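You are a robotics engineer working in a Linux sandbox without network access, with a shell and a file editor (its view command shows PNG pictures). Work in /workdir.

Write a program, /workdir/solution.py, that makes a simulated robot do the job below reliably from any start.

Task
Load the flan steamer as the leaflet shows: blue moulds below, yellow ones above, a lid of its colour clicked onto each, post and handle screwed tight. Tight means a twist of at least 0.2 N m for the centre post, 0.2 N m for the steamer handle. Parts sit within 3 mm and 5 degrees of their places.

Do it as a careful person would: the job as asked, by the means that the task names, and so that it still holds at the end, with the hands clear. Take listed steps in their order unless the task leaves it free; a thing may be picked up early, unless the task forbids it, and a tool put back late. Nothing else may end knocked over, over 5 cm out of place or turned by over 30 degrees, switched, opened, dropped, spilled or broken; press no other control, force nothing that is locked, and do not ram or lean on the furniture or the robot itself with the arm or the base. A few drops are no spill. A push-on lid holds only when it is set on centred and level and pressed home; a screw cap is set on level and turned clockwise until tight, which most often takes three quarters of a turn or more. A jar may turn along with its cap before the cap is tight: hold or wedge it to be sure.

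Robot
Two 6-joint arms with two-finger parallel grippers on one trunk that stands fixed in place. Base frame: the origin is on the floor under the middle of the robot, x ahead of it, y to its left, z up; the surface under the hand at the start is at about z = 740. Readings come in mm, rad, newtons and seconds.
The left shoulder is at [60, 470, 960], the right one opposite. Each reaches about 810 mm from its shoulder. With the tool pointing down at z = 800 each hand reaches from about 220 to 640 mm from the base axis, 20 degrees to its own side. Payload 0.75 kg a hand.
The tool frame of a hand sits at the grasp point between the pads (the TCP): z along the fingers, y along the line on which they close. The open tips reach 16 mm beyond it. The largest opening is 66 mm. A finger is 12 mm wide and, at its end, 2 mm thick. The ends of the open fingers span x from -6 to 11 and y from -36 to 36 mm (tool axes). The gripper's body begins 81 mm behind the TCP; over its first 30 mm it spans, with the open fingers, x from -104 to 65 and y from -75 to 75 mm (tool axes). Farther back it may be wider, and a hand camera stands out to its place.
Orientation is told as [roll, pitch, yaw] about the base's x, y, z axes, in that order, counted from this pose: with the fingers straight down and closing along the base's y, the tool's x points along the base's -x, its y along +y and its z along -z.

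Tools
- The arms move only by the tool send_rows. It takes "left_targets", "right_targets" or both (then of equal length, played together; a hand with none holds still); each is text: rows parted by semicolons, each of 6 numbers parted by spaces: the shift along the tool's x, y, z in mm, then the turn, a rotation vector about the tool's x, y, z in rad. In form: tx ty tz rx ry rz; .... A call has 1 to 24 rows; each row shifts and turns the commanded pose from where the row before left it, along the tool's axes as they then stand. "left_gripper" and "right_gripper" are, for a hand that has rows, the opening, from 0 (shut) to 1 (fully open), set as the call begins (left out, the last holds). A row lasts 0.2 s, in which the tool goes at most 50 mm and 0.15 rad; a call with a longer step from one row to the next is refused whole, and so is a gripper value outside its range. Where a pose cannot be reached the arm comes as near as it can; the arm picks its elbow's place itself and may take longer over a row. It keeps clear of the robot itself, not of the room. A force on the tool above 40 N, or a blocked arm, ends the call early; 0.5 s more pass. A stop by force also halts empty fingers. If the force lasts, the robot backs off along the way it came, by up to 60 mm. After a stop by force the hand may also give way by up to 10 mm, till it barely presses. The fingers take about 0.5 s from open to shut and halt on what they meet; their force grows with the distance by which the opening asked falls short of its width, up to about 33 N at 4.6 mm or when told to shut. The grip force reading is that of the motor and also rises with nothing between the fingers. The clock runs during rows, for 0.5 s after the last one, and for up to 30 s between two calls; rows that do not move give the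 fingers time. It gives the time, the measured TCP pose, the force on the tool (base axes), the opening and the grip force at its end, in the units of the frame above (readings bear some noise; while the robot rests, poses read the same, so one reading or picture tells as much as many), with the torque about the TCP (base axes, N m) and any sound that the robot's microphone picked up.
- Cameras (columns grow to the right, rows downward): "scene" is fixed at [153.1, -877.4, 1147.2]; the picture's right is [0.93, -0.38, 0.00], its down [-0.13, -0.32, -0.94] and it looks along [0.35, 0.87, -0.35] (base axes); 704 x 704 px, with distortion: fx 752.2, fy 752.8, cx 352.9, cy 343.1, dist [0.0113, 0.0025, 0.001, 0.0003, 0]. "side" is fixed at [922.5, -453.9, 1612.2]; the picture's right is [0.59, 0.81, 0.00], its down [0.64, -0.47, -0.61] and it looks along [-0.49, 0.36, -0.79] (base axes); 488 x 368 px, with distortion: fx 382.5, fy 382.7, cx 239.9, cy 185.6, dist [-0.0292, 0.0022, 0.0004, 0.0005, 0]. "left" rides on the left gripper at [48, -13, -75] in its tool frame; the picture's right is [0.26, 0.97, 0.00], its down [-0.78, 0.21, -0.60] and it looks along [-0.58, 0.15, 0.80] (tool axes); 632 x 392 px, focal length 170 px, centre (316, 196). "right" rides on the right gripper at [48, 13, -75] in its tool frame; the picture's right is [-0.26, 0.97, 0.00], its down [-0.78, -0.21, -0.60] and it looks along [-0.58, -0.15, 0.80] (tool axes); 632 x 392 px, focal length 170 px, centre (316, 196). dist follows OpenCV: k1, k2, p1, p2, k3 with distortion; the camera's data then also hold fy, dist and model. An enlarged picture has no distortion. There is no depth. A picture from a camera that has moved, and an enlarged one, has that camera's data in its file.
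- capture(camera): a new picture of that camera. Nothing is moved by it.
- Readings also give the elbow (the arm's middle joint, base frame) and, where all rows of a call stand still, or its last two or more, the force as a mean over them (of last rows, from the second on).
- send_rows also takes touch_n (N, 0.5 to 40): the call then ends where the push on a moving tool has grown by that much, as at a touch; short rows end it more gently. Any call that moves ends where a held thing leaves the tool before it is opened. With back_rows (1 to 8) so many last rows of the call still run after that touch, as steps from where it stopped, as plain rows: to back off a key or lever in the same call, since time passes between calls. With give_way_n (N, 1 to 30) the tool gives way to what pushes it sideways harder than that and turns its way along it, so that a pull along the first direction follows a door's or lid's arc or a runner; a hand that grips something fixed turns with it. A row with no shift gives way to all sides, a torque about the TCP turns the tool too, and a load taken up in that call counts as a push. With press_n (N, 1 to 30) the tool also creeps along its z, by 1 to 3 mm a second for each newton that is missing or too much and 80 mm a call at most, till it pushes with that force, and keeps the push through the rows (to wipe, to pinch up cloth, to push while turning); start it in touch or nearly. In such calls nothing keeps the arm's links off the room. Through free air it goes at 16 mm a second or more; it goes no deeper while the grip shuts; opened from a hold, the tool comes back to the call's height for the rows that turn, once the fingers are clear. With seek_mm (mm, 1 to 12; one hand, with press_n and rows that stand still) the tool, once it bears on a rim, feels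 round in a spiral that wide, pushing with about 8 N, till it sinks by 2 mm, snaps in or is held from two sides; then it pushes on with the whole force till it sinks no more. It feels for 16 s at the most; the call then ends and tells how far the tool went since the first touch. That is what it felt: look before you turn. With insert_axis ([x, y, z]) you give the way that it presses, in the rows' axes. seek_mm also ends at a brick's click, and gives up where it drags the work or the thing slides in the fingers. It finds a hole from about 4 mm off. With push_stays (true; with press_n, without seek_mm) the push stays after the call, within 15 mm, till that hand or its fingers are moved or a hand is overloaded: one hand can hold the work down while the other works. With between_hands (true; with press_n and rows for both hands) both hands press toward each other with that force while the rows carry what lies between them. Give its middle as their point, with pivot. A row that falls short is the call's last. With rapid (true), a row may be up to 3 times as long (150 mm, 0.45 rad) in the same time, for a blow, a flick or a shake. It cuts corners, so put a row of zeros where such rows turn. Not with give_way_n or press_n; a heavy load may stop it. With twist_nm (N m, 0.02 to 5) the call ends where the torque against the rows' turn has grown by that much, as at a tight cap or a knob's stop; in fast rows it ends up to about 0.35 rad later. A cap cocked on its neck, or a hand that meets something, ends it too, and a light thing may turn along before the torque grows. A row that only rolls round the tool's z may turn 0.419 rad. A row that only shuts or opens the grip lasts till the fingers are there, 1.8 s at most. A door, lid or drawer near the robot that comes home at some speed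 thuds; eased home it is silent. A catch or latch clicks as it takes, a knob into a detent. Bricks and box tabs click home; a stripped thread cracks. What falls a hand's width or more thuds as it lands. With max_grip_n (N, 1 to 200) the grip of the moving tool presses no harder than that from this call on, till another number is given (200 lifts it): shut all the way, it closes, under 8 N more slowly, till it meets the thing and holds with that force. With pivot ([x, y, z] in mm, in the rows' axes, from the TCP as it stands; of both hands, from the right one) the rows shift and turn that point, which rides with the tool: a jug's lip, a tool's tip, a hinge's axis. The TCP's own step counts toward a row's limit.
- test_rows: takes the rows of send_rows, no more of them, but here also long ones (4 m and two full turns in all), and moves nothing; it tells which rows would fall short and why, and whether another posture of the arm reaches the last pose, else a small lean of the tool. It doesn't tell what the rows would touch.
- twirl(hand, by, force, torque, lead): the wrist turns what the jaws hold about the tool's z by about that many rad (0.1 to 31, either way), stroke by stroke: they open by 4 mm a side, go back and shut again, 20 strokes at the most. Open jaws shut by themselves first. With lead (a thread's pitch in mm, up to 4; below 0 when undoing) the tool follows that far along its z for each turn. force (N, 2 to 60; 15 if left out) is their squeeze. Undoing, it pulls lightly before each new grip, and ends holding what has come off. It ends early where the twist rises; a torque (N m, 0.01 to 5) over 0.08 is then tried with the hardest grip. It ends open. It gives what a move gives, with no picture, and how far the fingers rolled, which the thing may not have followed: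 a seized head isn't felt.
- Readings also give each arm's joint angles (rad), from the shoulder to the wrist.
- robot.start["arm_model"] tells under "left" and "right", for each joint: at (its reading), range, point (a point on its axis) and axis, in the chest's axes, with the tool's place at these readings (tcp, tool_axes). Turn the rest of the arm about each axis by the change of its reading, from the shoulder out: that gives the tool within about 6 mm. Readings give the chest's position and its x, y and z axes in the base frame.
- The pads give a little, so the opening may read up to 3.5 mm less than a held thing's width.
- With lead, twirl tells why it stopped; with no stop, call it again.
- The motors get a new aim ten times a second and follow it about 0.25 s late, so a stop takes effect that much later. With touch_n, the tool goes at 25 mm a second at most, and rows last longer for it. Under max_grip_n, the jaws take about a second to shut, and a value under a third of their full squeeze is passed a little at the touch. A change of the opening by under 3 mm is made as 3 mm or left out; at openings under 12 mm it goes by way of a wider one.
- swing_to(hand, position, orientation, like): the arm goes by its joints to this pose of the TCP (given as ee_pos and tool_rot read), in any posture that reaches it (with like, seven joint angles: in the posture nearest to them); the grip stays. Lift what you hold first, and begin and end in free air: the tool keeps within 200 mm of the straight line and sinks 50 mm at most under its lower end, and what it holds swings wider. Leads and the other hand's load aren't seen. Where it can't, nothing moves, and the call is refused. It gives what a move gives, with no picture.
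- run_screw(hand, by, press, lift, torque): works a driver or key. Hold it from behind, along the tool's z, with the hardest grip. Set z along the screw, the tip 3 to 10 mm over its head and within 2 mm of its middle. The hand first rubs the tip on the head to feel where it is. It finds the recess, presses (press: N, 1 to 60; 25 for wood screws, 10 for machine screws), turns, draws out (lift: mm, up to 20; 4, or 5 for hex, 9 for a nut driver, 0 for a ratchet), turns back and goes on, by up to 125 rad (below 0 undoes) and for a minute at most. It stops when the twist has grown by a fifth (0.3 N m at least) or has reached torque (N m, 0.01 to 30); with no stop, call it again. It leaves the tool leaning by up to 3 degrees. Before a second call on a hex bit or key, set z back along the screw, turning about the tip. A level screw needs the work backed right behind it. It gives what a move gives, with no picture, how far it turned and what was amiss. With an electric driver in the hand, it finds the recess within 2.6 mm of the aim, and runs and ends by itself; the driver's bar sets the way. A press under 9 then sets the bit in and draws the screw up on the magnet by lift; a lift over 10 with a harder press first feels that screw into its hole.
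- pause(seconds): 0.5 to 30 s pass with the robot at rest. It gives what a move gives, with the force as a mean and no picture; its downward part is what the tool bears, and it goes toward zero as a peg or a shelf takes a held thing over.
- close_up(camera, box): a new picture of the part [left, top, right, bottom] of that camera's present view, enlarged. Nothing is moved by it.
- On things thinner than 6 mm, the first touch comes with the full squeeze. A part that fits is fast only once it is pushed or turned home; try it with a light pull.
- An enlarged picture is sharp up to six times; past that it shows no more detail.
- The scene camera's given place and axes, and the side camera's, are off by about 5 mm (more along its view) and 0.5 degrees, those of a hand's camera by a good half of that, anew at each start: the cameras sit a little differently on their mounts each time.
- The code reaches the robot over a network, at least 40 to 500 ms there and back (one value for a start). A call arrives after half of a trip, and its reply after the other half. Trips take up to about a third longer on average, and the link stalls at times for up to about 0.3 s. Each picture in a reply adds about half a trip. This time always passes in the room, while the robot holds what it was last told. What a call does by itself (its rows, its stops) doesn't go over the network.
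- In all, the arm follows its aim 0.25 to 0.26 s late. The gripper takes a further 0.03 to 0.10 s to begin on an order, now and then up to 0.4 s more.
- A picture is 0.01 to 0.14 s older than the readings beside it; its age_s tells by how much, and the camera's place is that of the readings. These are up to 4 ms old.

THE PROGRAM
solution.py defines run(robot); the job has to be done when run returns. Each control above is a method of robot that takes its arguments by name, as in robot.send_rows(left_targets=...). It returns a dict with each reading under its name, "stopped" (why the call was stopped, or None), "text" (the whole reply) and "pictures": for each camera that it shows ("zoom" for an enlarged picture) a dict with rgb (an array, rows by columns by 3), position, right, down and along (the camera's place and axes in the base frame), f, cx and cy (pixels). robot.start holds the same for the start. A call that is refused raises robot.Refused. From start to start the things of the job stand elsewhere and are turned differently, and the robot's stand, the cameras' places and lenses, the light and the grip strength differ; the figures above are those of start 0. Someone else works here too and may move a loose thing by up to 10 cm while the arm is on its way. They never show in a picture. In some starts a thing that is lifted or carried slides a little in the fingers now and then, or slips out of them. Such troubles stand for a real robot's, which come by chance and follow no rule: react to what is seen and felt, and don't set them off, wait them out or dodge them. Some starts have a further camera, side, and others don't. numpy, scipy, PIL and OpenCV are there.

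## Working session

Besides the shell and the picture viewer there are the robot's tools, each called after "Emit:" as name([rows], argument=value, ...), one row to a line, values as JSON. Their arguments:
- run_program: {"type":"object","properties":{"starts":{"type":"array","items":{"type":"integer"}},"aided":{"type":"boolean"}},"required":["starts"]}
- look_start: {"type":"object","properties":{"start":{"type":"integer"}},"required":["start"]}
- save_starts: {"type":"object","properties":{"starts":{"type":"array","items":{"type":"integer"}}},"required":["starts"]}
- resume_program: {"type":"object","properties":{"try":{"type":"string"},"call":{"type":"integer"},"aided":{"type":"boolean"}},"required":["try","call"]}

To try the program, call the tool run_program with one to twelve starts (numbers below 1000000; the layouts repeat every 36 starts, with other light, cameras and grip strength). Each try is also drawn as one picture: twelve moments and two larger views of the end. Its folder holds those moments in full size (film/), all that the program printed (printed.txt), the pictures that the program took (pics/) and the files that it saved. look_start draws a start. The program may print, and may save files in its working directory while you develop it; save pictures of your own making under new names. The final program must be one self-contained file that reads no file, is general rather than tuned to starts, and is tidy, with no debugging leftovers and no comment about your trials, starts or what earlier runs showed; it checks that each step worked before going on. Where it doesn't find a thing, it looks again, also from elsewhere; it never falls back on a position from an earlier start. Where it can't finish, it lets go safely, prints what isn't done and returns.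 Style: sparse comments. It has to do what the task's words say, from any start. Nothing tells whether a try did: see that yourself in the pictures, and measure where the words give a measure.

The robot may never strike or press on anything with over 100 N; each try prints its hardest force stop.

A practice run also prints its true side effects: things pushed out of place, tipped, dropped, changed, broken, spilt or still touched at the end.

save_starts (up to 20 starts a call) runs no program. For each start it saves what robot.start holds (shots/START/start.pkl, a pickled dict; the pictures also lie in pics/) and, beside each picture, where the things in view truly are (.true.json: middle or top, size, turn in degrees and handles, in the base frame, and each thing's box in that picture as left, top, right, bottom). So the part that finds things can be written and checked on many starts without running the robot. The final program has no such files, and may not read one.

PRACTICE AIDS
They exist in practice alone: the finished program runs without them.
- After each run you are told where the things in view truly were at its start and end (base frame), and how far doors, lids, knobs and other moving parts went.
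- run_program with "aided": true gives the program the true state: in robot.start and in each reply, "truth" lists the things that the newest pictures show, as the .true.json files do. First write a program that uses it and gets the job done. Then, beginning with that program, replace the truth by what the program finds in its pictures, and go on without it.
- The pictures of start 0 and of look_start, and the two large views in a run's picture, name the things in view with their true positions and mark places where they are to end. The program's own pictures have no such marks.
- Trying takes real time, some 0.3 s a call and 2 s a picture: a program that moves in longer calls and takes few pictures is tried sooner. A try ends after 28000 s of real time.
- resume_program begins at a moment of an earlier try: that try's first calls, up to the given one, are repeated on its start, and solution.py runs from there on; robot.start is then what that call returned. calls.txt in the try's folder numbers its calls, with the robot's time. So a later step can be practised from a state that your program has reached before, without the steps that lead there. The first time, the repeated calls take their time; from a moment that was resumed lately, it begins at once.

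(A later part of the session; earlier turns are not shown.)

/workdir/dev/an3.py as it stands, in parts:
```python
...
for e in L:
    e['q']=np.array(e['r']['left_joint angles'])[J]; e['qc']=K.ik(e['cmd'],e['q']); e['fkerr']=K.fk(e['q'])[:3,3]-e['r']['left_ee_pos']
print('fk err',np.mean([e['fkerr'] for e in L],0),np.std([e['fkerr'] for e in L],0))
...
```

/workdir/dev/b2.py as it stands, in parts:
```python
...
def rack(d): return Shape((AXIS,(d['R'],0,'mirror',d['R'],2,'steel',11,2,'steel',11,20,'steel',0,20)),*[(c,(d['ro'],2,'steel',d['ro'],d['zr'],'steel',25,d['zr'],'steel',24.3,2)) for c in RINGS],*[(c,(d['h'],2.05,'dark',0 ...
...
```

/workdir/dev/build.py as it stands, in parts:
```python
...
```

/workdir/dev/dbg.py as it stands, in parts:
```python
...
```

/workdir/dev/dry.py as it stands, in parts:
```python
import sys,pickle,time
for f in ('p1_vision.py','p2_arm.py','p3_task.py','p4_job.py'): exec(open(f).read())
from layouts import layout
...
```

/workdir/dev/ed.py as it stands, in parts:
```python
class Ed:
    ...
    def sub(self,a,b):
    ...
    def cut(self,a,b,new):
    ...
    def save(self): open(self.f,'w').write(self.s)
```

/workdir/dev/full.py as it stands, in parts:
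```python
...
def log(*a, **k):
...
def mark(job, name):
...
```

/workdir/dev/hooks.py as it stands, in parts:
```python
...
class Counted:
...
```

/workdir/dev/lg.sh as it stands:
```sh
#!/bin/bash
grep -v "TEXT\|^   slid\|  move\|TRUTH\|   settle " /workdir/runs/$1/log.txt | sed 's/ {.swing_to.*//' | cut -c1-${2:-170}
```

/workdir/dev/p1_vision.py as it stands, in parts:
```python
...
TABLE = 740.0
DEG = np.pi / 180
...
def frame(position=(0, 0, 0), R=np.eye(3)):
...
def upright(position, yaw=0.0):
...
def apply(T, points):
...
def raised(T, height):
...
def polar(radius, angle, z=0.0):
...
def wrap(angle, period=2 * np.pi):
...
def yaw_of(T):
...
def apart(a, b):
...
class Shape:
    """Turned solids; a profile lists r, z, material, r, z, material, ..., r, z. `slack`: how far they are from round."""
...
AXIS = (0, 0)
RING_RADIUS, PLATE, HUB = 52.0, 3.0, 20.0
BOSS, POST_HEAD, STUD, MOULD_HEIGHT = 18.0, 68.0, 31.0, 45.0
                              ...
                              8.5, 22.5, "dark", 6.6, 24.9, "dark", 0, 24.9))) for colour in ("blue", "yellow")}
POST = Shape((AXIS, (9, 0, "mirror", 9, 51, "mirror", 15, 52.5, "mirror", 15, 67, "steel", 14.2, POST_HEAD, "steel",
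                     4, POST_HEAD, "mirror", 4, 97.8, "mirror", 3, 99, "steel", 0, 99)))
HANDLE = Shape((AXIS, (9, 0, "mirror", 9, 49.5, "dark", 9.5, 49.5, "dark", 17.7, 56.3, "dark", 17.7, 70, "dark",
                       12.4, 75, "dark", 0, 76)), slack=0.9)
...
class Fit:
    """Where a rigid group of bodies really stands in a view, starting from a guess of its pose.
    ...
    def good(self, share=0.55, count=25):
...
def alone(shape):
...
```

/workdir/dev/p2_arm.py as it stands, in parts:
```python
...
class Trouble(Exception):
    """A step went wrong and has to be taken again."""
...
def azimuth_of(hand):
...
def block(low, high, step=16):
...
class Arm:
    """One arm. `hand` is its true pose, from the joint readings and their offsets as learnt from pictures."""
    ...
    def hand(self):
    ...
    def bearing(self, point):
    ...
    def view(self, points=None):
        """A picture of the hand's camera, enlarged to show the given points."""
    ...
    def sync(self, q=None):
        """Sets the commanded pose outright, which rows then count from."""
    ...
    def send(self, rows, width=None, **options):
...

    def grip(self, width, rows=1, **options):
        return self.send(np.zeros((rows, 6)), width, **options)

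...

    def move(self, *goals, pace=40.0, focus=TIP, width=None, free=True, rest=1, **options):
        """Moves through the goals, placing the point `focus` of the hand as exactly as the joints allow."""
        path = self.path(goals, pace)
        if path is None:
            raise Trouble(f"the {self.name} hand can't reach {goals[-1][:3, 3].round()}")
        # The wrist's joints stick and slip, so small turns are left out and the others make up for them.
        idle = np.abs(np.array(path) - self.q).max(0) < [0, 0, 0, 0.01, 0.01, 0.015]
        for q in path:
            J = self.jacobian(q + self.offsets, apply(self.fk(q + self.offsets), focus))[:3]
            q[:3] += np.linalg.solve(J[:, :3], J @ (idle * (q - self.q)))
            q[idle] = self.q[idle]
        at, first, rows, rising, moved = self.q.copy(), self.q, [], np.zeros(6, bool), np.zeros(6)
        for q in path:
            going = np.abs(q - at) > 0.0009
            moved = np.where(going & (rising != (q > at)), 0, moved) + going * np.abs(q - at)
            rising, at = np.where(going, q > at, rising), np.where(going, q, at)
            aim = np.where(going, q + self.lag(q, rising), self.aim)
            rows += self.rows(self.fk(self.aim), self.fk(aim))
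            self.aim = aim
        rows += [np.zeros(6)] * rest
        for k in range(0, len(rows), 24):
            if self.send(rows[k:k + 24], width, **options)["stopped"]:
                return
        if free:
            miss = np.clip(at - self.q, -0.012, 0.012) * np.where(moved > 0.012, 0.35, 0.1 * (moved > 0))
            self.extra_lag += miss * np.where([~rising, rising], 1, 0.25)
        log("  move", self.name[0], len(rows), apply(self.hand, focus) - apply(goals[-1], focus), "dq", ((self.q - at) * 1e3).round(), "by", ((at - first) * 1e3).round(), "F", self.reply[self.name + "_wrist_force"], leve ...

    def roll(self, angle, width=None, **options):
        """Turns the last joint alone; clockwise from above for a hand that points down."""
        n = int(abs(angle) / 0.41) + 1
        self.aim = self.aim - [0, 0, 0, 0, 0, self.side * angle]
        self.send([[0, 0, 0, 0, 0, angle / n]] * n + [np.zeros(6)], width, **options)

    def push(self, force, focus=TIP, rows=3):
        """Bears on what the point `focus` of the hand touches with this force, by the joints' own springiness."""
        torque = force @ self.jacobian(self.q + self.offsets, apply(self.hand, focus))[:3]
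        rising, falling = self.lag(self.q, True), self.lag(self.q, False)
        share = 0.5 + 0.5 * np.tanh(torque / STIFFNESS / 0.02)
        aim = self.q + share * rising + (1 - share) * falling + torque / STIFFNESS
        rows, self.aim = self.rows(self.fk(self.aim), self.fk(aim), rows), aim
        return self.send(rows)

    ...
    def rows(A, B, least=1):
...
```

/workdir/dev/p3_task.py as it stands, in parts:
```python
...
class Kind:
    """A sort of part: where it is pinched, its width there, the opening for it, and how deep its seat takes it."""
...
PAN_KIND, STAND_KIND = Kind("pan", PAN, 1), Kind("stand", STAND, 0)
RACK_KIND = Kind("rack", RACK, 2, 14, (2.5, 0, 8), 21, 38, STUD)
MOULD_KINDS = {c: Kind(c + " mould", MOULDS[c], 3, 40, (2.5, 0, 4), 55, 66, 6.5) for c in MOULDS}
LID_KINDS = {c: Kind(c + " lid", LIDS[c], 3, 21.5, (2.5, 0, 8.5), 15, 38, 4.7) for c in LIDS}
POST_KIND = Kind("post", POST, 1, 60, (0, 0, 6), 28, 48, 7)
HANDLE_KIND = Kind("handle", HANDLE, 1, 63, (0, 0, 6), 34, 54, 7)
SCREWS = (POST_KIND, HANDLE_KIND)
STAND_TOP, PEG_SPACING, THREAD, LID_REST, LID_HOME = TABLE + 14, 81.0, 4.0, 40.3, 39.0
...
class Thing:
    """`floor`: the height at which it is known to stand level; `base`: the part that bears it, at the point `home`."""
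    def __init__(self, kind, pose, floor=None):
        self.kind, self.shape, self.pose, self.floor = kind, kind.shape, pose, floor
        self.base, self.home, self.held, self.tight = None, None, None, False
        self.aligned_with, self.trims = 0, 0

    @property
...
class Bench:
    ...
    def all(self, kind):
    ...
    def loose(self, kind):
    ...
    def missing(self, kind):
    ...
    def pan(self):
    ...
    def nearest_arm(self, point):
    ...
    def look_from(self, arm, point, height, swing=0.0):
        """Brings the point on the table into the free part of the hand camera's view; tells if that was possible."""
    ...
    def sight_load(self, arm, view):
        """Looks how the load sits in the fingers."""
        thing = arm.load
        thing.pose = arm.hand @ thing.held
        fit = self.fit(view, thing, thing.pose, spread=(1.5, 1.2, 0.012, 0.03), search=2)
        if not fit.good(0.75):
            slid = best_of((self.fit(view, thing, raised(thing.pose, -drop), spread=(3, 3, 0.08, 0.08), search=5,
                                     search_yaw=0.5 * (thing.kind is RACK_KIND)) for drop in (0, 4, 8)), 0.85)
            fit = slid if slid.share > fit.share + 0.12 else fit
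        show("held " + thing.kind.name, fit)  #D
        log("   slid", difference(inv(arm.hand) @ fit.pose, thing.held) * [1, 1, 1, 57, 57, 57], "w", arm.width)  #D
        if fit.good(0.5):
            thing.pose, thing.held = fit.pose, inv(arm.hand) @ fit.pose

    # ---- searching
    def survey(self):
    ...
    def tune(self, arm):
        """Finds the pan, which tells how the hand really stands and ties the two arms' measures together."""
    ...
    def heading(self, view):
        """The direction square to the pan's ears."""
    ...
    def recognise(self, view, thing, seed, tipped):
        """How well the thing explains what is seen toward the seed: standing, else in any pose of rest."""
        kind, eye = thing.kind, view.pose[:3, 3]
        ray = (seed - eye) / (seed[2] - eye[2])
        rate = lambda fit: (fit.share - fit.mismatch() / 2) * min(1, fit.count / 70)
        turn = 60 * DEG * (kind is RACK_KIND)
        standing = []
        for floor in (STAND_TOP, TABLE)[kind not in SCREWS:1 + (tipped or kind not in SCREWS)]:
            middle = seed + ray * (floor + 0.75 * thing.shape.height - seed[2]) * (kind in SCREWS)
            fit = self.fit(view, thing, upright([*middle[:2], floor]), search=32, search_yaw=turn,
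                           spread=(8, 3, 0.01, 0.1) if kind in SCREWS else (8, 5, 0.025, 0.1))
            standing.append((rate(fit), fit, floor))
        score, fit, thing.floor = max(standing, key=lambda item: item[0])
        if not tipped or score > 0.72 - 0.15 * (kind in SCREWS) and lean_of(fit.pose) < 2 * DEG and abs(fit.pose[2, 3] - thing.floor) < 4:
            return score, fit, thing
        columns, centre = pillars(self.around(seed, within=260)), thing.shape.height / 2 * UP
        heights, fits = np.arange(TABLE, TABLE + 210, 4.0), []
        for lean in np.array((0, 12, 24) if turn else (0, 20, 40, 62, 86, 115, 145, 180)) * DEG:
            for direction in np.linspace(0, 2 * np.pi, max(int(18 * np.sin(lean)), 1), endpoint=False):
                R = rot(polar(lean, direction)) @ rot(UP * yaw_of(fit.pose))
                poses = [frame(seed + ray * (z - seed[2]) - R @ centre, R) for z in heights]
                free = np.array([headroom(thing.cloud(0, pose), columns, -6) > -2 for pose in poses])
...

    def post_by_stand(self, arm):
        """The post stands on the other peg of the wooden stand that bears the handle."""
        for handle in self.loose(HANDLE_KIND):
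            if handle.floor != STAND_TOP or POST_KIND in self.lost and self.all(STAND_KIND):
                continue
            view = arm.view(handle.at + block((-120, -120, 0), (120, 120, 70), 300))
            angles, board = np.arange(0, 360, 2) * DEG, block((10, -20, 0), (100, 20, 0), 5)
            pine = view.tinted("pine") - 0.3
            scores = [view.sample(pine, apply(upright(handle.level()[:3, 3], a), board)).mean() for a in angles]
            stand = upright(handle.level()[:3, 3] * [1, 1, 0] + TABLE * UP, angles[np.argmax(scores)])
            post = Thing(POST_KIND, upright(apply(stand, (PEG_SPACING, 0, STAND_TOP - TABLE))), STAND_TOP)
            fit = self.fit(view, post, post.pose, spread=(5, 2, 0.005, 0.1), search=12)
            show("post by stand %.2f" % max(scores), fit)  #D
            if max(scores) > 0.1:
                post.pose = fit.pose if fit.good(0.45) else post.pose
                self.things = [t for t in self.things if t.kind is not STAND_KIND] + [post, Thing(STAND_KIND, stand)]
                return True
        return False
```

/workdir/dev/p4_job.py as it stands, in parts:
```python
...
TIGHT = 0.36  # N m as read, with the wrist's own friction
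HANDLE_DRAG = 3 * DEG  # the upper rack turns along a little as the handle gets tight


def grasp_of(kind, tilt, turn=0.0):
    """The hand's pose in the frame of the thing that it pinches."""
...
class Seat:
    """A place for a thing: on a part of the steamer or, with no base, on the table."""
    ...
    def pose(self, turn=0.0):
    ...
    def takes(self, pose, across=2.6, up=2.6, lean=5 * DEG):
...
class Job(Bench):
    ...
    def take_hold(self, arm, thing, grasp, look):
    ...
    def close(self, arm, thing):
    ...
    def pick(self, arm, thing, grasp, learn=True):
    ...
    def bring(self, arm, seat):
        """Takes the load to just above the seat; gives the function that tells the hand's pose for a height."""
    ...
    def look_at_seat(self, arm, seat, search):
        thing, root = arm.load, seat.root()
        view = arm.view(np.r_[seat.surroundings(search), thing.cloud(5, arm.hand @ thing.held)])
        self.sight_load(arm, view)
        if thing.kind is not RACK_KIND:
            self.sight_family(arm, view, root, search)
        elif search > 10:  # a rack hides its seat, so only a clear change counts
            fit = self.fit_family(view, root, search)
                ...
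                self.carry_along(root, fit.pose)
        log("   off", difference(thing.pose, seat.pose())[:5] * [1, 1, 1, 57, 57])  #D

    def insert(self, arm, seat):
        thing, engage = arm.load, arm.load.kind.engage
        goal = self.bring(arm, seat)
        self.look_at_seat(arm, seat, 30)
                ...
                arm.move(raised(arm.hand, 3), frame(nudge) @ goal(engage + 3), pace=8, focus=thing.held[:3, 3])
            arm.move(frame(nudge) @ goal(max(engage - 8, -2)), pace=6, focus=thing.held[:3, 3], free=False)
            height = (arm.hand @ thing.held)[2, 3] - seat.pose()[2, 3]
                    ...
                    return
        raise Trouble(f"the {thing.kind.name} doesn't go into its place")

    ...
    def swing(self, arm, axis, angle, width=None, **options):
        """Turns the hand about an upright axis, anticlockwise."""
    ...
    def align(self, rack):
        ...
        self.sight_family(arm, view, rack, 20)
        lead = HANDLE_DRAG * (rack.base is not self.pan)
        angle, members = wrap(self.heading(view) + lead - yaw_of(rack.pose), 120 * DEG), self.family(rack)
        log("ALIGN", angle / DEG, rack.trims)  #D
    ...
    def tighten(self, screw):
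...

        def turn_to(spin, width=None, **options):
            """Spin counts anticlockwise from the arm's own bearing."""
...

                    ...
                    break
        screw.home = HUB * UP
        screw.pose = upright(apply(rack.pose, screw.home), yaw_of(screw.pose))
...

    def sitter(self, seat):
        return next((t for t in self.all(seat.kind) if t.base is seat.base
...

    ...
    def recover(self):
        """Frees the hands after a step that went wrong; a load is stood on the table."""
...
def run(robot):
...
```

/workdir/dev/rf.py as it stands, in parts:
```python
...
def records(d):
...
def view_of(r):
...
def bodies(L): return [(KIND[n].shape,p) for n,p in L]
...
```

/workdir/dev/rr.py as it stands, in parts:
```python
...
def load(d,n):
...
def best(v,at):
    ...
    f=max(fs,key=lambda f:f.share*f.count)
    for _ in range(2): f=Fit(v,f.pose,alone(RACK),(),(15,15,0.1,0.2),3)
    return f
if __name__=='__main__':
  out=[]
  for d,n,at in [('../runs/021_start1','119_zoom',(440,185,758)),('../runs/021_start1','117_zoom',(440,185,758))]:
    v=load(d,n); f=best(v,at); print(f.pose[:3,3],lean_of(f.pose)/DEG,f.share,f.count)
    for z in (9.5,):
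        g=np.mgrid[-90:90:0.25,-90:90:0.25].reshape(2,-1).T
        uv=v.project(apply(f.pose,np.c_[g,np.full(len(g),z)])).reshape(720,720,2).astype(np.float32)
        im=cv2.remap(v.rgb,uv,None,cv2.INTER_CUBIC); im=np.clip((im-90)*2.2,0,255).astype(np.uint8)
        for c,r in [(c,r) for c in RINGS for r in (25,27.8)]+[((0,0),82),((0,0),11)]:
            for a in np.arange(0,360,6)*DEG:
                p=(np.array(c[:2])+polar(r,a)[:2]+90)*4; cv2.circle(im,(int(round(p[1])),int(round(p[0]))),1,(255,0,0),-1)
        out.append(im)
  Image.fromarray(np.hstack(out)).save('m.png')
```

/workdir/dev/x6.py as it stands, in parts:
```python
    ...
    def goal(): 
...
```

View /workdir/dev/m.png

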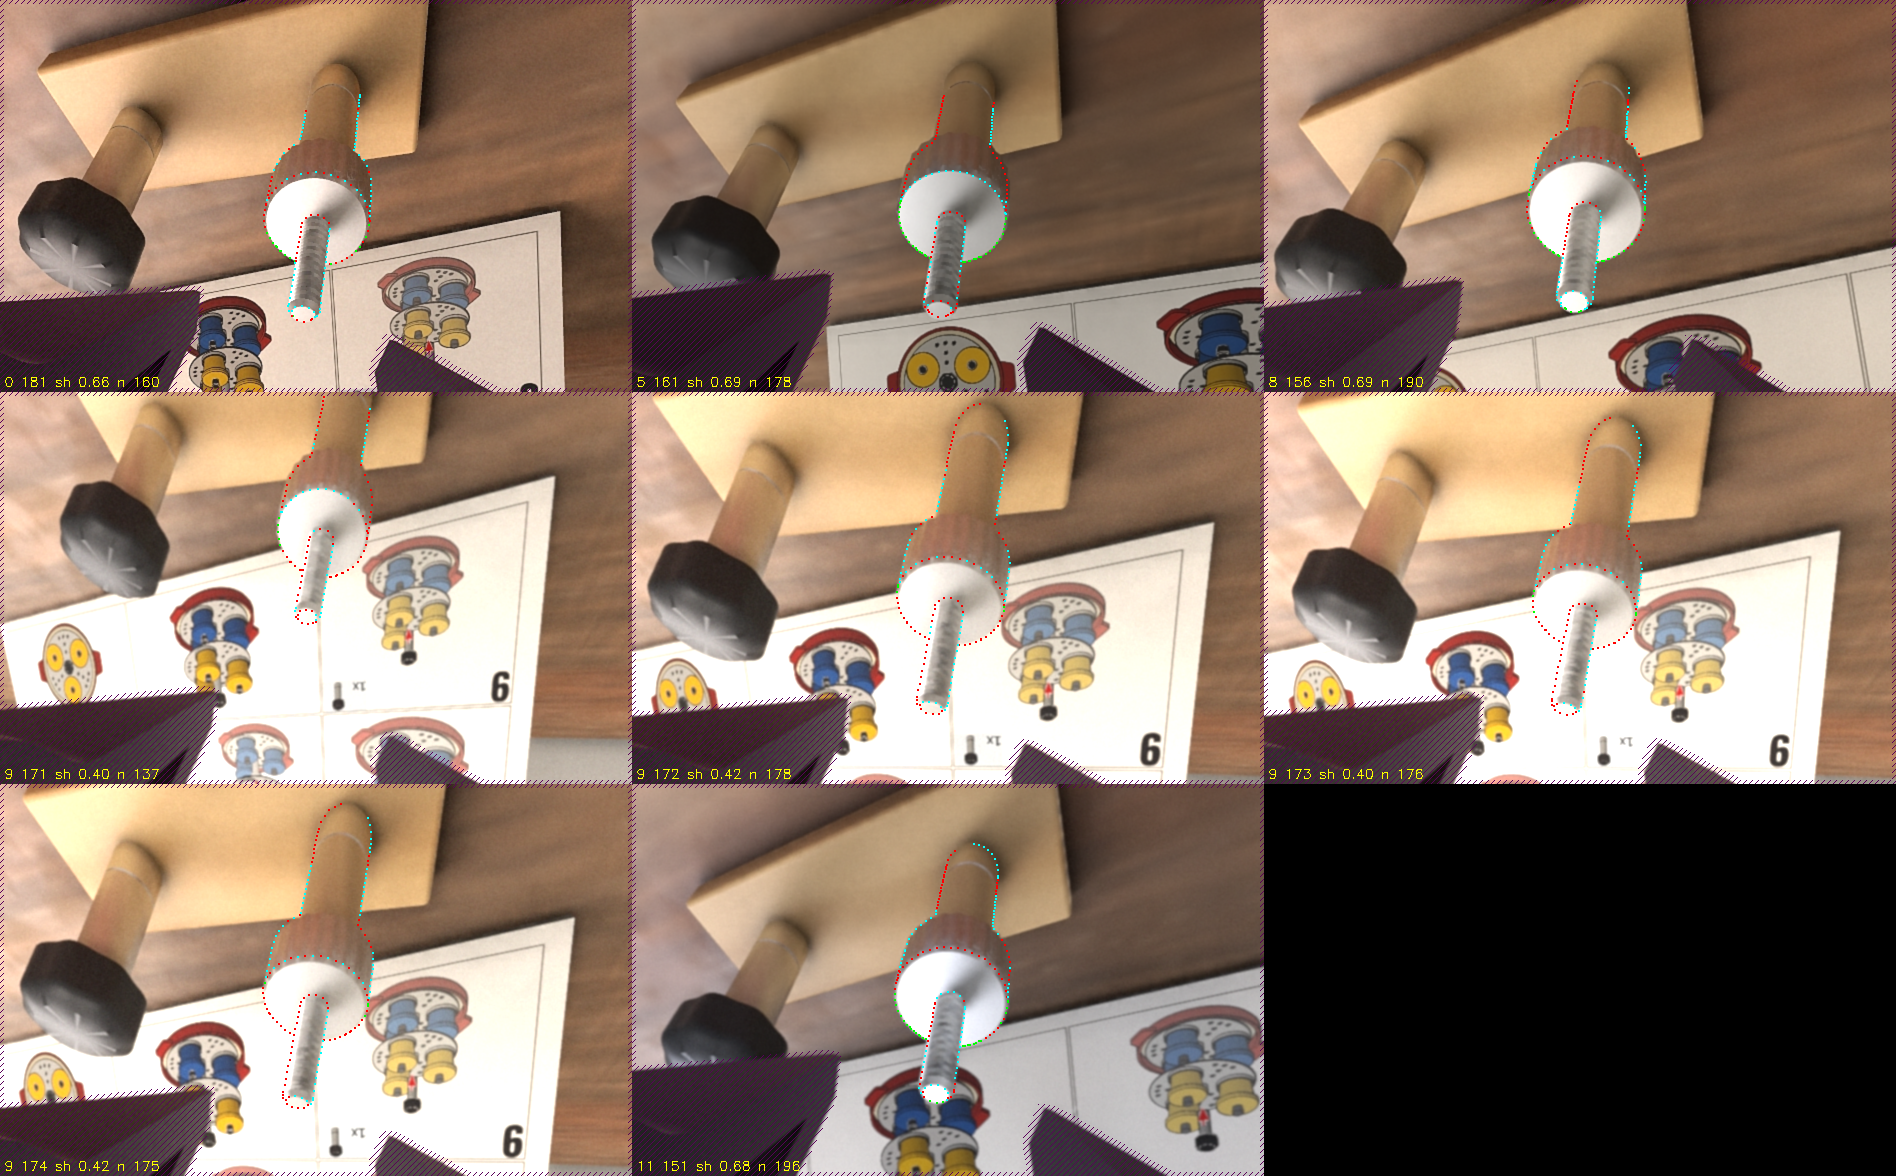

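```bash
cd /workdir/dev; cat > g2.py <<'E'
exec(open('rf.py').read())
what=sys.argv[1]
R=[]
for s in (0,3,5,7,8,9,11,14,17):
    rs=[r for r in records('023_start%d'%s) if r['name'] in('sight '+what,'held '+what,'check '+what)]
    for nm in('sight','held','check'):
        q=[r for r in rs if r['name'].startswith(nm)]
        R+=[(r,view_of(r)) for r in (q[-1:] if nm!='sight' else q[:1]+q[-1:])]
if what=='post':
    P=dict(rs=9,z0=51,z1=52.5,rh=15,z2=67,rt=14.2,rst=4,top=99,ch=1.2)
    mk=lambda p:Shape((AXIS,(p['rs'],0,"mirror",p['rs'],p['z0'],"mirror",p['rh'],p['z1'],"mirror",p['rh'],p['z2'],"steel",p['rt'],68,"steel",p['rst'],68,"mirror",p['rst'],p['top']-p['ch'],"mirror",p['rst']-1,p['top'],"steel",0,p['top'])))
else:
    P=dict(rs=9,z0=49.5,r1=9.5,rh=17.7,z1=56.3,z2=70,rt=12.4,z3=75)
    mk=lambda p:Shape((AXIS,(p['rs'],0,"mirror",p['rs'],p['z0'],"dark",p['r1'],p['z0'],"dark",p['rh'],p['z1'],"dark",p['rh'],p['z2'],"dark",p['rt'],p['z3'],"dark",0,p['z3']+1)),slack=0.9)
def ev(p,verbose=False):
    sh=mk(p); fs=[Fit(v,r['pose'],alone(sh),bodies(r['others']),spread=(3,3,0.01,0.01)) for r,v in R]
    if verbose: print([(r['name'][0],round(f.share,2),round(f.pose[2,3])) for f,(r,v) in zip(fs,R)])
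    return np.mean([f.share for f in fs])
b=ev(P,True); print(b)
for step in (0.5,0.25):
  for it in range(2):
    for k in P:
        for d in (-1,1):
            while True:
                q=dict(P); q[k]+=d*step*(2 if k[0] in'zt' else 1); e=ev(q)
                if e>b+0.0015: b,P=e,q
                else: break
    print(round(b,3),P,flush=True)
ev(P,True)
E
(timeout 500 python g2.py post > /tmp/g2p.txt &  timeout 500 python g2.py handle > /tmp/g2h.txt; wait); cat /tmp/g2p.txt /tmp/g2h.txt
```

```text
[('s', 0.81, 747), ('s', 0.66, 752), ('h', 0.83, 782), ('c', 0.85, 780), ('s', 0.72, 750), ('s', 0.8, 751), ('h', 0.9, 781), ('c', 0.87, 781), ('s', 0.86, 747), ('s', 0.7, 753), ('h', 0.86, 782), ('c', 0.81, 782), ('s', 0.91, 747), ('s', 0.76, 751), ('h', 0.76, 779), ('c', 0.81, 777), ('s', 0.9, 747), ('s', 0.69, 753), ('h', 0.76, 781), ('c', 0.84, 777), ('s', 0.39, 753), ('s', 0.41, 755), ('h', 0.7, 782), ('c', 0.76, 781), ('s', 0.82, 750), ('s', 0.67, 755), ('h', 0.77, 786), ('c', 0.86, 780), ('s', 0.89, 751), ('s', 0.86, 752), ('h', 0.9, 780), ('c', 0.83, 780), ('s', 0.84, 747), ('s', 0.75, 752), ('h', 0.82, 781), ('c', 0.86, 780)]
0.7842270937118317
0.794 {'rs': 9, 'z0': 52.0, 'z1': 51.5, 'rh': 14.5, 'z2': 67, 'rt': 14.2, 'rst': 4, 'top': 99, 'ch': 1.2}
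0.795 {'rs': 9, 'z0': 53.0, 'z1': 51.5, 'rh': 14.5, 'z2': 67, 'rt': 14.2, 'rst': 4, 'top': 99, 'ch': 1.2}
0.811 {'rs': 9, 'z0': 53.0, 'z1': 51.5, 'rh': 14.75, 'z2': 67, 'rt': 14.2, 'rst': 4, 'top': 99, 'ch': 0.95}
0.811 {'rs': 9, 'z0': 53.0, 'z1': 51.5, 'rh': 14.75, 'z2': 67, 'rt': 14.2, 'rst': 4, 'top': 99, 'ch': 0.95}
[('s', 0.84, 748), ('s', 0.74, 750), ('h', 0.84, 781), ('c', 0.85, 780), ('s', 0.82, 750), ('s', 0.75, 751), ('h', 0.93, 781), ('c', 0.87, 782), ('s', 0.87, 749), ('s', 0.79, 751), ('h', 0.9, 782), ('c', 0.87, 782), ('s', 0.93, 749), ('s', 0.78, 749), ('h', 0.8, 780), ('c', 0.93, 777), ('s', 0.95, 749), ('s', 0.77, 750), ('h', 0.82, 781), ('c', 0.89, 778), ('s', 0.43, 754), ('s', 0.39, 755), ('h', 0.72, 782), ('c', 0.64, 780), ('s', 0.86, 752), ('s', 0.68, 754), ('h', 0.81, 785), ('c', 0.82, 781), ('s', 0.9, 752), ('s', 0.83, 754), ('h', 0.92, 780), ('c', 0.83, 782), ('s', 0.91, 750), ('s', 0.78, 753), ('h', 0.9, 781), ('c', 0.84, 780)]
[('s', 0.88, 754), ('s', 0.95, 741), ('h', 0.72, 870), ('c', 0.94, 870), ('s', 0.8, 753), ('s', 0.93, 742), ('h', 0.76, 871), ('c', 0.88, 870), ('s', 0.83, 754), ('s', 0.95, 740), ('h', 0.64, 870), ('c', 0.87, 870), ('s', 0.8, 752), ('s', 0.78, 740), ('h', 0.69, 868), ('c', 0.89, 868), ('s', 0.75, 755), ('s', 0.87, 740), ('h', 0.77, 869), ('c', 0.94, 867), ('s', 0.87, 754), ('s', 0.91, 738), ('h', 0.68, 869), ('c', 0.87, 868), ('s', 0.78, 755), ('s', 0.76, 739), ('h', 0.71, 871), ('c', 0.86, 869), ('s', 0.66, 753), ('s', 0.79, 740), ('h', 0.64, 870), ('c', 0.87, 868), ('s', 0.8, 752), ('s', 0.79, 741), ('h', 0.78, 870), ('c', 0.84, 869)]
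0.8120603634458581
0.828 {'rs': 9, 'z0': 49.5, 'r1': 9.5, 'rh': 16.7, 'z1': 56.3, 'z2': 70, 'rt': 12.4, 'z3': 74.0}
0.83 {'rs': 9, 'z0': 49.5, 'r1': 9.5, 'rh': 16.7, 'z1': 56.3, 'z2': 70, 'rt': 11.9, 'z3': 74.0}
0.83 {'rs': 9, 'z0': 49.5, 'r1': 9.5, 'rh': 16.7, 'z1': 56.3, 'z2': 70, 'rt': 11.9, 'z3': 74.0}
0.83 {'rs': 9, 'z0': 49.5, 'r1': 9.5, 'rh': 16.7, 'z1': 56.3, 'z2': 70, 'rt': 11.9, 'z3': 74.0}
[('s', 0.93, 758), ('s', 0.97, 744), ('h', 0.71, 872), ('c', 0.9, 874), ('s', 0.84, 758), ('s', 0.98, 747), ('h', 0.79, 874), ('c', 0.92, 875), ('s', 0.86, 758), ('s', 0.99, 744), ('h', 0.66, 872), ('c', 0.93, 874), ('s', 0.76, 758), ('s', 0.77, 745), ('h', 0.71, 871), ('c', 0.9, 874), ('s', 0.82, 759), ('s', 0.91, 745), ('h', 0.75, 872), ('c', 0.96, 873), ('s', 0.86, 757), ('s', 0.97, 742), ('h', 0.67, 871), ('c', 0.91, 873), ('s', 0.8, 759), ('s', 0.77, 743), ('h', 0.65, 874), ('c', 0.92, 875), ('s', 0.71, 757), ('s', 0.79, 744), ('h', 0.66, 873), ('c', 0.87, 874), ('s', 0.83, 758), ('s', 0.77, 746), ('h', 0.78, 873), ('c', 0.87, 875)]
```

```bash
cd /workdir/dev; cat > e.py <<'E'
from ed import Ed
Ed('p1_vision.py').cut('POST = Shape(','HANDLE = Shape(','''POST = Shape((AXIS, (9, 0, "mirror", 9, 52, "mirror", 14.7, 52, "mirror", 14.7, 67, "steel", 14.2, POST_HEAD, "steel",
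                     4, POST_HEAD, "mirror", 4, 98, "mirror", 3, 99, "steel", 0, 99)))
''').save()
Ed('p2_arm.py').cut('    def roll(','    def push(','''    def roll(self, angle, width=None, pace=0.41, **options):
        """Turns the last joint alone; clockwise from above for a hand that points down."""
        n = int(abs(angle) / pace) + 1
        self.aim = self.aim - [0, 0, 0, 0, 0, self.side * angle]
        self.play([[0, 0, 0, 0, 0, angle / n]] * n + [np.zeros(6)], width, **options)

''').sub('''        rows += [np.zeros(6)] * rest
        for k in range(0, len(rows), 24):
            if self.send(rows[k:k + 24], width, **options)["stopped"]:
                return
        if free:
''','''        if self.play(rows + [np.zeros(6)], width, **options) and free:
''').sub('free=True, rest=1, ','free=True, ').sub('''    def grip(self''','''    def play(self, rows, width, **options):
        """Sends any number of rows; tells whether all were run."""
        return not any(self.send(rows[k:k + 24], width, **options)["stopped"] for k in range(0, len(rows), 24))

    def grip(self''').save()
Ed('p3_task.py').sub('''        self.base, self.home, self.held, self.tight = None, None, None, False
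        self.aligned_with, self.trims = 0, 0
''','''        self.base, self.home, self.held = None, None, None
        self.aligned_with, self.trims, self.turned, self.tight = 0, 0, 0.0, False
''').sub('''        """Looks how the load sits in the fingers."""''','''        """Looks how the load sits in the fingers; tells whether it was seen."""''').sub(
'''for drop in (0, 4, 8)), 0.85)''','''for drop in (0, 4, -5, 8, -10)), 0.85)''').sub(
'''        if fit.good(0.5):
            thing.pose, thing.held = fit.pose, inv(arm.hand) @ fit.pose
''','''        if fit.good(0.53):
            thing.pose, thing.held = fit.pose, inv(arm.hand) @ fit.pose
        return fit.good(0.53)
''').cut('''        standing = []
''','''        if not tipped or''','''        floor = STAND_TOP if kind in SCREWS and self.over_stand(seed) else TABLE
        middle = seed + ray * (floor + 0.75 * thing.shape.height - seed[2]) * (kind in SCREWS)
        fit = self.fit(view, thing, upright([*middle[:2], floor]), search=32, search_yaw=turn,
                       spread=(8, 3, 0.01, 0.1) if kind in SCREWS else (8, 5, 0.025, 0.1))
        score, thing.floor = rate(fit), floor
''').sub('''    def post_by_stand(''','''    def over_stand(self, point):
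        return all(apart(point, apply(stand.pose, (PEG_SPACING / 2, 0, 0))) < 75 for stand in self.all(STAND_KIND))

    def post_by_stand(''').save()
Ed('p4_job.py').sub('''HANDLE_DRAG = 3 * DEG  # the upper rack turns along a little as the handle gets tight
''','''FREE_RUN = 17.5  # rad of thread before a screw comes near its seat
''').sub('''        lead = HANDLE_DRAG * (rack.base is not self.pan)
        angle, members = wrap(self.heading(view) + lead - yaw_of''','''        angle, members = wrap(self.heading(view) - yaw_of''').cut('''        def turn_to(spin''','''        screw.home = HUB''','''        def turn_to(spin, width=None, pace=0.41, **options):
            """Spin counts anticlockwise from the arm's own bearing."""
            if tilt == 0:
                return arm.roll(arm.side * arm.q[5] - spin, width, pace, **options)
            now = wrap(azimuth_of(arm.hand) - arm.bearing(screw.at))
            poses = [upright(screw.at) @ grasp_of(kind, tilt, arm.bearing(screw.at) + s)
                     for s in np.linspace(now, spin, int(abs(spin - now) / min(pace, 0.135)) + 2)[1:]]
            arm.move(*poses, width=width, free=width is not None, **options)

        self.take_hold(arm, screw, grasp_of(kind, tilt, arm.bearing(screw.at) - yaw_of(screw.pose)), look)
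        gape, limit = kind.width + 13, screw.turned + 2.5 * FREE_RUN
        while screw.turned < limit and not screw.tight:
            turn_to(half, gape)
            self.close(arm, screw)
            screw.turned += 2 * half
            turn_to(-half, pace=0.41 if screw.turned < FREE_RUN else 0.05, twist_nm=0.11)
            log("   stroke", screw.turned, arm.q[5], arm.reply[arm.name + "_ft_torque"], arm.hand[:3, 3] - screw.at, arm.reply["stopped"])  #D
            if arm.reply["stopped"] or arm.reply[arm.name + "_ft_torque"][2] > 0.8 * TIGHT:
                arm.grip(gape)
                arm.sync()
                turn_to(min(half, 0.5), gape)
                self.close(arm, screw)
                screw.tight = self.twist_home(arm, screw, tilt)
            arm.grip(gape)
''').sub('''    def sitter(''','''    def twist_home(self, arm, screw, tilt):
        """The post is twisted harder, so that it doesn't turn on with the upper rack when the handle gets tight."""
        twists, enough = [], 5 if screw.kind is POST_KIND else 2
        while len(twists) < 10 + enough and np.sum(np.array(twists) >= TIGHT) < enough:
            if tilt == 0:
                arm.roll(0.045)
            else:
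                self.swing(arm, screw.at, -0.045)
            twists.append(arm.reply[arm.name + "_ft_torque"][2])
        log("   twists", twists)  #D
        return np.sum(np.array(twists) >= TIGHT) >= 2

    def sitter(''').sub('''        self.sight_load(arm, view)
        if thing.kind is not RACK_KIND:''','''        seen = self.sight_load(arm, view)
        if thing.kind is not RACK_KIND:''').sub('''* [1, 1, 1, 57, 57])  #D

    def insert''','''* [1, 1, 1, 57, 57])  #D
        return seen

    def insert''').cut('''            arm.move(frame(nudge) @ goal(max(engage - 8, -2))''','''        raise Trouble(f"the {thing.kind.name} doesn't go''','''            for _ in range(2):
                arm.move(frame(nudge) @ goal(max(engage - 8, -2)), pace=6, focus=thing.held[:3, 3], free=False)
                miss = (arm.hand @ thing.held)[:3, 3] - seat.pose()[:3, 3]
                log("   down", k, miss, arm.reply[arm.name + "_wrist_force"])  #D
                if miss[2] < engage - 2.8 or k or apart(miss, nudge) < 0.8:
                    break
                nudge = -miss * [1, 1, 0]
            if miss[2] < engage - 2.8:
                if engage > 8:
                    arm.move(frame(nudge) @ goal(-2), pace=8, focus=thing.held[:3, 3], free=False)
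                if not self.look_at_seat(arm, seat, 3) and thing.kind in SCREWS:
                    break
                if seat.takes(thing.pose, 4, 3, 6 * DEG):
                    return
''').save()
E
python e.py; python build.py full.py; python dry.py 0 9 | tail -5; grep -n "rest=" p*.py
```

```text
1895 lines
0 9s R:r25/1>0 [l0,2.8] M:r10/1>0 M:l25/-2>0 M:l15/0>2 L:l15/-1>0 L:l15/1>0 L:l10/0>2 P:l30/-1>0 [l0,2.8] H:l40/0>T(396,-116) R:l15/-1>0 [l0,2.8] M:l15/0>0 M:l10/0>0 M:l10/0>2 L:r20/0>0 L:r15/2>T(300,-164) L:r5/2>T(300,-45) L:l30/0>0 L:l15/0>2 H:l30/0>0 [l0,2.8]
9 27s R:r25/0>0 [l15,1.0] M:r25/2>1 M:r30/-26>1 M:l20/2>2 L:l15/0>0 L:l15/1>0 L:l25/32>2 P:l40/1>0 [l25,1.0] H:l55/-8>T(360,-81) R:l15/-1>0 [l25,1.0] M:l15/-1>0 M:l20/17>0 M:l25/34>2 L:r20/-1>1 L:r15/-2>T(300,-164) L:r10/0>T(300,13) L:l30/14>0 L:l30/22>2 H:l25/1>0 [l35,1.0]
```

```bash
cd /workdir/runs; grep -B22 -A22 "TROUBLE the left hand can't" 023_start0/log.txt | grep -v "settle" | sed 's/ {.swing_to.*//' | cut -c1-200; grep -n "27[5-9]\.[0-9] s" 023_start0/calls.txt; ls 023_start0/pics | grep -c true;  grep -B6 -A12 "TROUBLE the rack slipped" 020_start0/log.txt | cut -c1-200
```

```text
   down 0 0.02 [-2.7, -5.8, 2.9]
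  v133 held blue lid | [413.1  52.2 801.5] lean 0.5 yaw 83.9 sh 0.91 n 96
   slid [ 0.2  0.  -0.1 -0.1  0.4  0.1] w 15.0
  v134 family rack | [439.7  95.5 757.6] lean 0.2 yaw -1.3 sh 0.79 n 297
   off [-0.6  0.   0.3 -0.2  0.4]
   press 8 [-1.  -1.5 -2.3] [-0.2, 0.9, 9.5] False
   press 15 [-2.1 -2.9 -3. ] [1.2, 0.5, 16.7] False
  TEXT 311.8 ['heard: snap'] ['heard']
   press 21 [-4.1 -5.9 -6.4] [0.8, 1.2, 20.7] True
  move r 4 [-0.5 -0.9 -2.6] dq [ 0.  1.  6.  0. -4.  2.] by [  0. -55. -47.   0. 102.   0.] F [0.7, 0.9, -3.6]
TRUTH pan(440.0 80.0 740.0 y-90.0 t0.0) mould(415.0 125.0 761.0 y-79.0 t0.0) mould(415.0 36.0 761.0 y-86.0 t0.0) mould(492.0 80.0 761.0 y-119.0 t0.0) rack(441.0 80.0 758.0 y30.0 t0.0) lid(415.0 36.0 8
MARK setting a blue lid in its place call 276 t 315.6
MOUNT blue lid [ 369.2 -125.   740. ] left tilt 25.0 [ 0.   0.  40.3]
  move r 18 [-0.7 -0.2 -0.2] dq [ -4.  -3.   3.   2.  -2. -10.] by [-1328. -1090.  1013.    10.   389.   -88.] F [-2.5, 1.8, -1.8]
  move l 23 [ 0.3  3.9 -9.6] dq [ -4.  20. -15.   3.  19.  -4.] by [ 1364.  1398. -1383.    25.  -445.   -78.] F [-2.0, 6.2, 0.5]
  v135 sight blue lid | [ 384.7 -131.6  740.9] lean 0.0 yaw 0.0 sh 0.94 n 160
  move l 3 [5.4 1.2 0.5] dq [ -9.  18. -38.   3.  21.  -5.] by [ -12.  126. -180.    0.   30.  -16.] F [-1.7, 2.6, 1.2]
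  v136 sight blue lid | [ 385.1 -131.6  740.7] lean 0.1 yaw 0.0 sh 0.95 n 202
  move l 2 [ 3.4 -1.2  3.7] dq [ -3.  19. -50.  -1.  28.  -1.] by [  7. -17.  36.   0. -20.   0.] F [6.7, -11.1, -1.6]
  v137 sight blue lid | [ 384.7 -132.9  741.8] lean 0.2 yaw 0.3 sh 0.93 n 203
  move l 2 [ 4.3 -0.6  4.5] dq [ -5.  14. -42.   0.  24.  -2.] by [  5. -21.  51.   0. -32.   0.] F [1.8, -2.0, -1.4]
  v138 sight blue lid | [ 385.1 -131.8  740.7] lean 0.1 yaw 0.4 sh 0.94 n 202
TROUBLE the left hand can't reach [ 384. -131.  771.]
  move l 4 [ 1.1 -0.1  2.7] dq [  0. -25.  43.  -6. -28.   0.] by [  0. -27. -95.   0. 122.   0.] F [-0.1, 1.0, -3.2]
TRUTH pan(440.0 80.0 740.0 y-90.0 t0.0) mould(415.0 125.0 761.0 y-79.0 t0.0) mould(413.0 35.0 761.0 y-82.0 t0.0) mould(492.0 81.0 761.0 y-119.0 t0.0) rack(441.0 81.0 758.0 y30.0 t0.0) lid(413.0 35.0 8
MARK setting a blue lid in its place call 289 t 333.3
MOUNT blue lid [ 385.1 -131.7  740.6] left tilt 30.0 [ 0.   0.  40.3]
  move l 4 [-0.1 -0.4  2.1] dq [  0. -11.  18.   3. -16.  -8.] by [ -42.  -80.  270.  207. -219. -383.] F [0.1, -2.2, 2.7]
  v139 sight blue lid | [ 384.7 -132.1  740.7] lean 0.1 yaw 0.6 sh 0.93 n 179
  move l 3 [ 0.1 -1.1  0.7] dq [ 1.  2. -4.  1. -1. -2.] by [  2.  52.  -1.   0. -45.   0.] F [-6.4, 11.8, 2.7]
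  v140 sight blue lid | [ 384.9 -131.4  739.5] lean 0.1 yaw 0.6 sh 0.95 n 203
  move l 3 [ 0.7 -3.9  6.2] dq [  3.  -8.   2.  -0. -13.  -3.] by [ -3.  34.  -2.  11. -25.   0.] F [-1.7, 4.0, 2.3]
gripped blue lid 15.0 32.7
  move l 3 [-0.2  0.2 -1. ] dq [ 1.  2. -1. -5.  1.  5.] by [ -2. -43.   1.   0.  41.   0.] F [-1.1, 1.4, -3.6]
  v141 held blue lid | [ 385.1 -131.7  764.6] lean 0.1 yaw 0.3 sh 0.96 n 155
   slid [-1.   0.3 -0.5 -0.1 -0.1  0. ] w 15.0
  move l 10 [-0.9  3.8 -1. ] dq [-3. -6. 15. -3. -6.  4.] by [-306. -546.  844. -250. -342.  490.] F [6.5, -6.0, -2.2]
  v142 held blue lid | [490.4  97.3 822.5] lean 0.2 yaw 39.2 sh 0.94 n 125
   slid [ 0.1 -0.1  0.   0.   0.  -0. ] w 15.0
  v143 family rack | [447.9  91.  758.6] lean 2.6 yaw 2.6 sh 0.74 n 146
   off [-7.6  4.8 19.  -1.7  0.5]
  move l 3 [-1.7 -0.7  0.3] dq [ 2. -4.  8.  2. -7. -6.] by [  26.   44.  -39. -162.    0.  205.] F [-4.8, 5.8, 0.8]
  v145 held blue lid | [496.4  91.9 812.6] lean 1.7 yaw 42.6 sh 0.97 n 128
243:243 276.2 s send_rows
244:244 276.8 s send_rows
245:245 277.6 s swing_to
246:246 279.0 s send_rows
0
  move r 2 [-1.5 -0.8 -1.2] dq [ 0. -1.  7.  7. -4. -9.] by [  0.  43.   4.  40. -50. -38.] F [-1.1, -0.1, 3.6]
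gripped rack 20.7 33.1
  move r 3 [-3.2 -2.9 -5.4] dq [  0.   6.   6. -10.   2.  10.] by [  0. -56.   1. -30.  54.  32.] F [4.9, 3.0, -6.0]
  v029 held rack | [ 503.9 -180.2  761.3] lean 1.0 yaw -37.0 sh 0.95 n 240
   slid [-0.1  0.4 -0.  -0.  -0.1  0. ] w 20.7
  TEXT 99.4 ['stopped in row 7 (right hand): the held thing left the tool; the commanded pose is now the measured one'] ['stopped in row 7 (right hand)']
TROUBLE the rack slipped out of the fingers
  move r 4 [ 1.3  1.  -0.1] dq [  1.   8. -15.  -7.   9.   7.] by [ -1. -65. -38.   0. 103.   0.] F [0.4, 0.8, -3.1]
  move r 17 [ 1.8 -0.6  1.4] dq [ 6. -3. -2. -7. -6.  7.] by [-1138. -1090.   952.   -42.   561.   105.] F [0.7, 1.4, -3.5]
  move l 15 [ 0.6 -2.6 -3.8] dq [  2.  17. -18.   1.   8.   4.] by [1188.  913. -958.    6. -160.   45.] F [-7.3, 7.5, -1.4]
  v030 found rack 0.66 | [489.6 -87.2 758.6] lean 8.6 yaw -29.2 sh 0.66 n 305
TRUTH pan(440.0 80.0 740.0 y-90.0 t0.0)
MARK setting a rack in its place call 95 t 109.3 {'swing_to': (3, 3), 'send_rows': (40, 86), 'capture': (24, 26), 'close_up': (28, 24)}
MOUNT rack [489.6 -87.2 758.6] right tilt 25.0 [ 0.  0. 18.]
  move l 15 [-0.6 -1.9 -0.3] dq [ 7. -7.  7. -2. -4.  4.] by [-1192.  -932.   981.    -5.   154.   -46.] F [-0.3, -0.6, -3.9]
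  move r 21 [ 0.2  0.  -0.9] dq [  1.  10. -19.  -4.  16.   5.] by [ 1233.  1306. -1339.    25.  -391.   -63.] F [-7.4, -9.7, -0.1]
  v031 family pan 1 | [439.7  73.1 740.5] lean 0.1 yaw -3.3 sh 0.85 n 307
  move r 4 [ 0.8 -0.6 -1.5] dq [-2.  5. -6.  3.  5. -8.] by [   2.   35.   65.    0. -108.    0.] F [-3.3, -5.1, 1.5]
  v032 family pan 1 | [440.1  73.2 740.9] lean 0.1 yaw -3.2 sh 0.90 n 262
```

```bash
cd /workdir/dev; cat > dropper.py <<'E'
ARMED = [None]
_play = Arm.play
def play(self, rows, width, **options):
    if ARMED[0] is None or not self.load or len(rows) < 6:
        return _play(self, rows, width, **options)
    k, ARMED[0] = max(int(ARMED[0] * (len(rows) - 2)), 1), None
    _play(self, rows[:k], width, **options)
    log("DROP", self.load.kind.name, (self.hand @ self.load.held)[:3, 3])
    self.send(rows[k:k + 2], min(self.width + 12, 66))
    self.grip(0, 3)
Arm.play = play
E
cat > x9.py <<'E'
def run(robot):
    job = self = Job(Counted(robot))
    rng = np.random.default_rng(int(abs(robot.start["left_ee_pos"][0]) * 10 + abs(robot.start["right_ee_pos"][1]) * 100))
    job.survey(); mark(job, "surveyed"); out = []
    for kind in [POST_KIND, HANDLE_KIND, LID_KINDS["blue"], MOULD_KINDS["blue"], LID_KINDS["yellow"], MOULD_KINDS["yellow"], LID_KINDS["blue"], MOULD_KINDS["blue"]]:
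        try:
            thing = max(job.loose(kind), key=lambda t: apart(t.at, job.pan.at))
            for _ in range(20):
                spot = job.pan.at + polar(rng.uniform(60, 200), rng.uniform(0, 6.3), 40)
                plan = job.plan(thing, [Seat(kind, None, spot)], 3)
                if plan: break
            arm, grasp, seat = plan
            job.tune(arm); job.pick(arm, thing, grasp)
            ARMED[0] = rng.uniform(0.5, 1)
            job.bring(arm, seat)
            ARMED[0] = 0.3
            arm.move(raised(arm.hand, 30), pace=5)
        except Trouble as t:
            log("TROUBLE", t)
            job.recover()
        except Exception as e:
            log("ERR", repr(e)); continue
        if not job.missing(kind): continue
        x, y, z = job.lost[kind]; arm = job.nearest_arm((x, y)); views = []
        try:
            job.tune(arm)
            for swing in (0, 0.9):
                if job.look_from(arm, (x, y), 260, swing):
                    for pts in (None, job.lost[kind] + block((-110, -110, 0), (110, 110, 0), 110)):
                        v = arm.view(pts); views.append(dict(src=v.src, hidden=v.hidden, args=(0, 0, 0, v.pose)))
        except Trouble as t:
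            log("TROUBLE", t)
        T = [t for t in job.robot.seen if t["name"].split()[-1] == kind.name.split()[-1]]
        T = sorted(T, key=lambda t: apart(t["centre"], (x, y)))[:1]
        log("LANDED", kind.name, job.lost[kind], [(t["centre"], t["tilt"], t["yaw"]) for t in T])
        out.append(dict(kind=kind.name, lost=job.lost[kind], views=views, truth=job.robot.seen, things=[(t.kind.name, t.pose, t.floor) for t in job.things]))
        pickle.dump(out, open("drops.pkl", "wb"))
        job.things.append(Thing(kind, upright([x, y, TABLE]), TABLE)); job.things[-1].base = job.things[0] if False else None
        job.things[-1].kind = Kind("junk", kind.shape, 0)
ALL_KINDS = (lambda f: lambda: f())(ALL_KINDS)
E
sed -i 's/        job.things.append(Thing(kind, upright.*//; s/        job.things\[-1\].kind = Kind.*/        job.scan(arm, [kind], True, False); log("FOUND", not job.missing(kind)); kind.count = len(job.all(kind))/' x9.py; python build.py full.py dropper.py x9.py
```

```text
1950 lines
```

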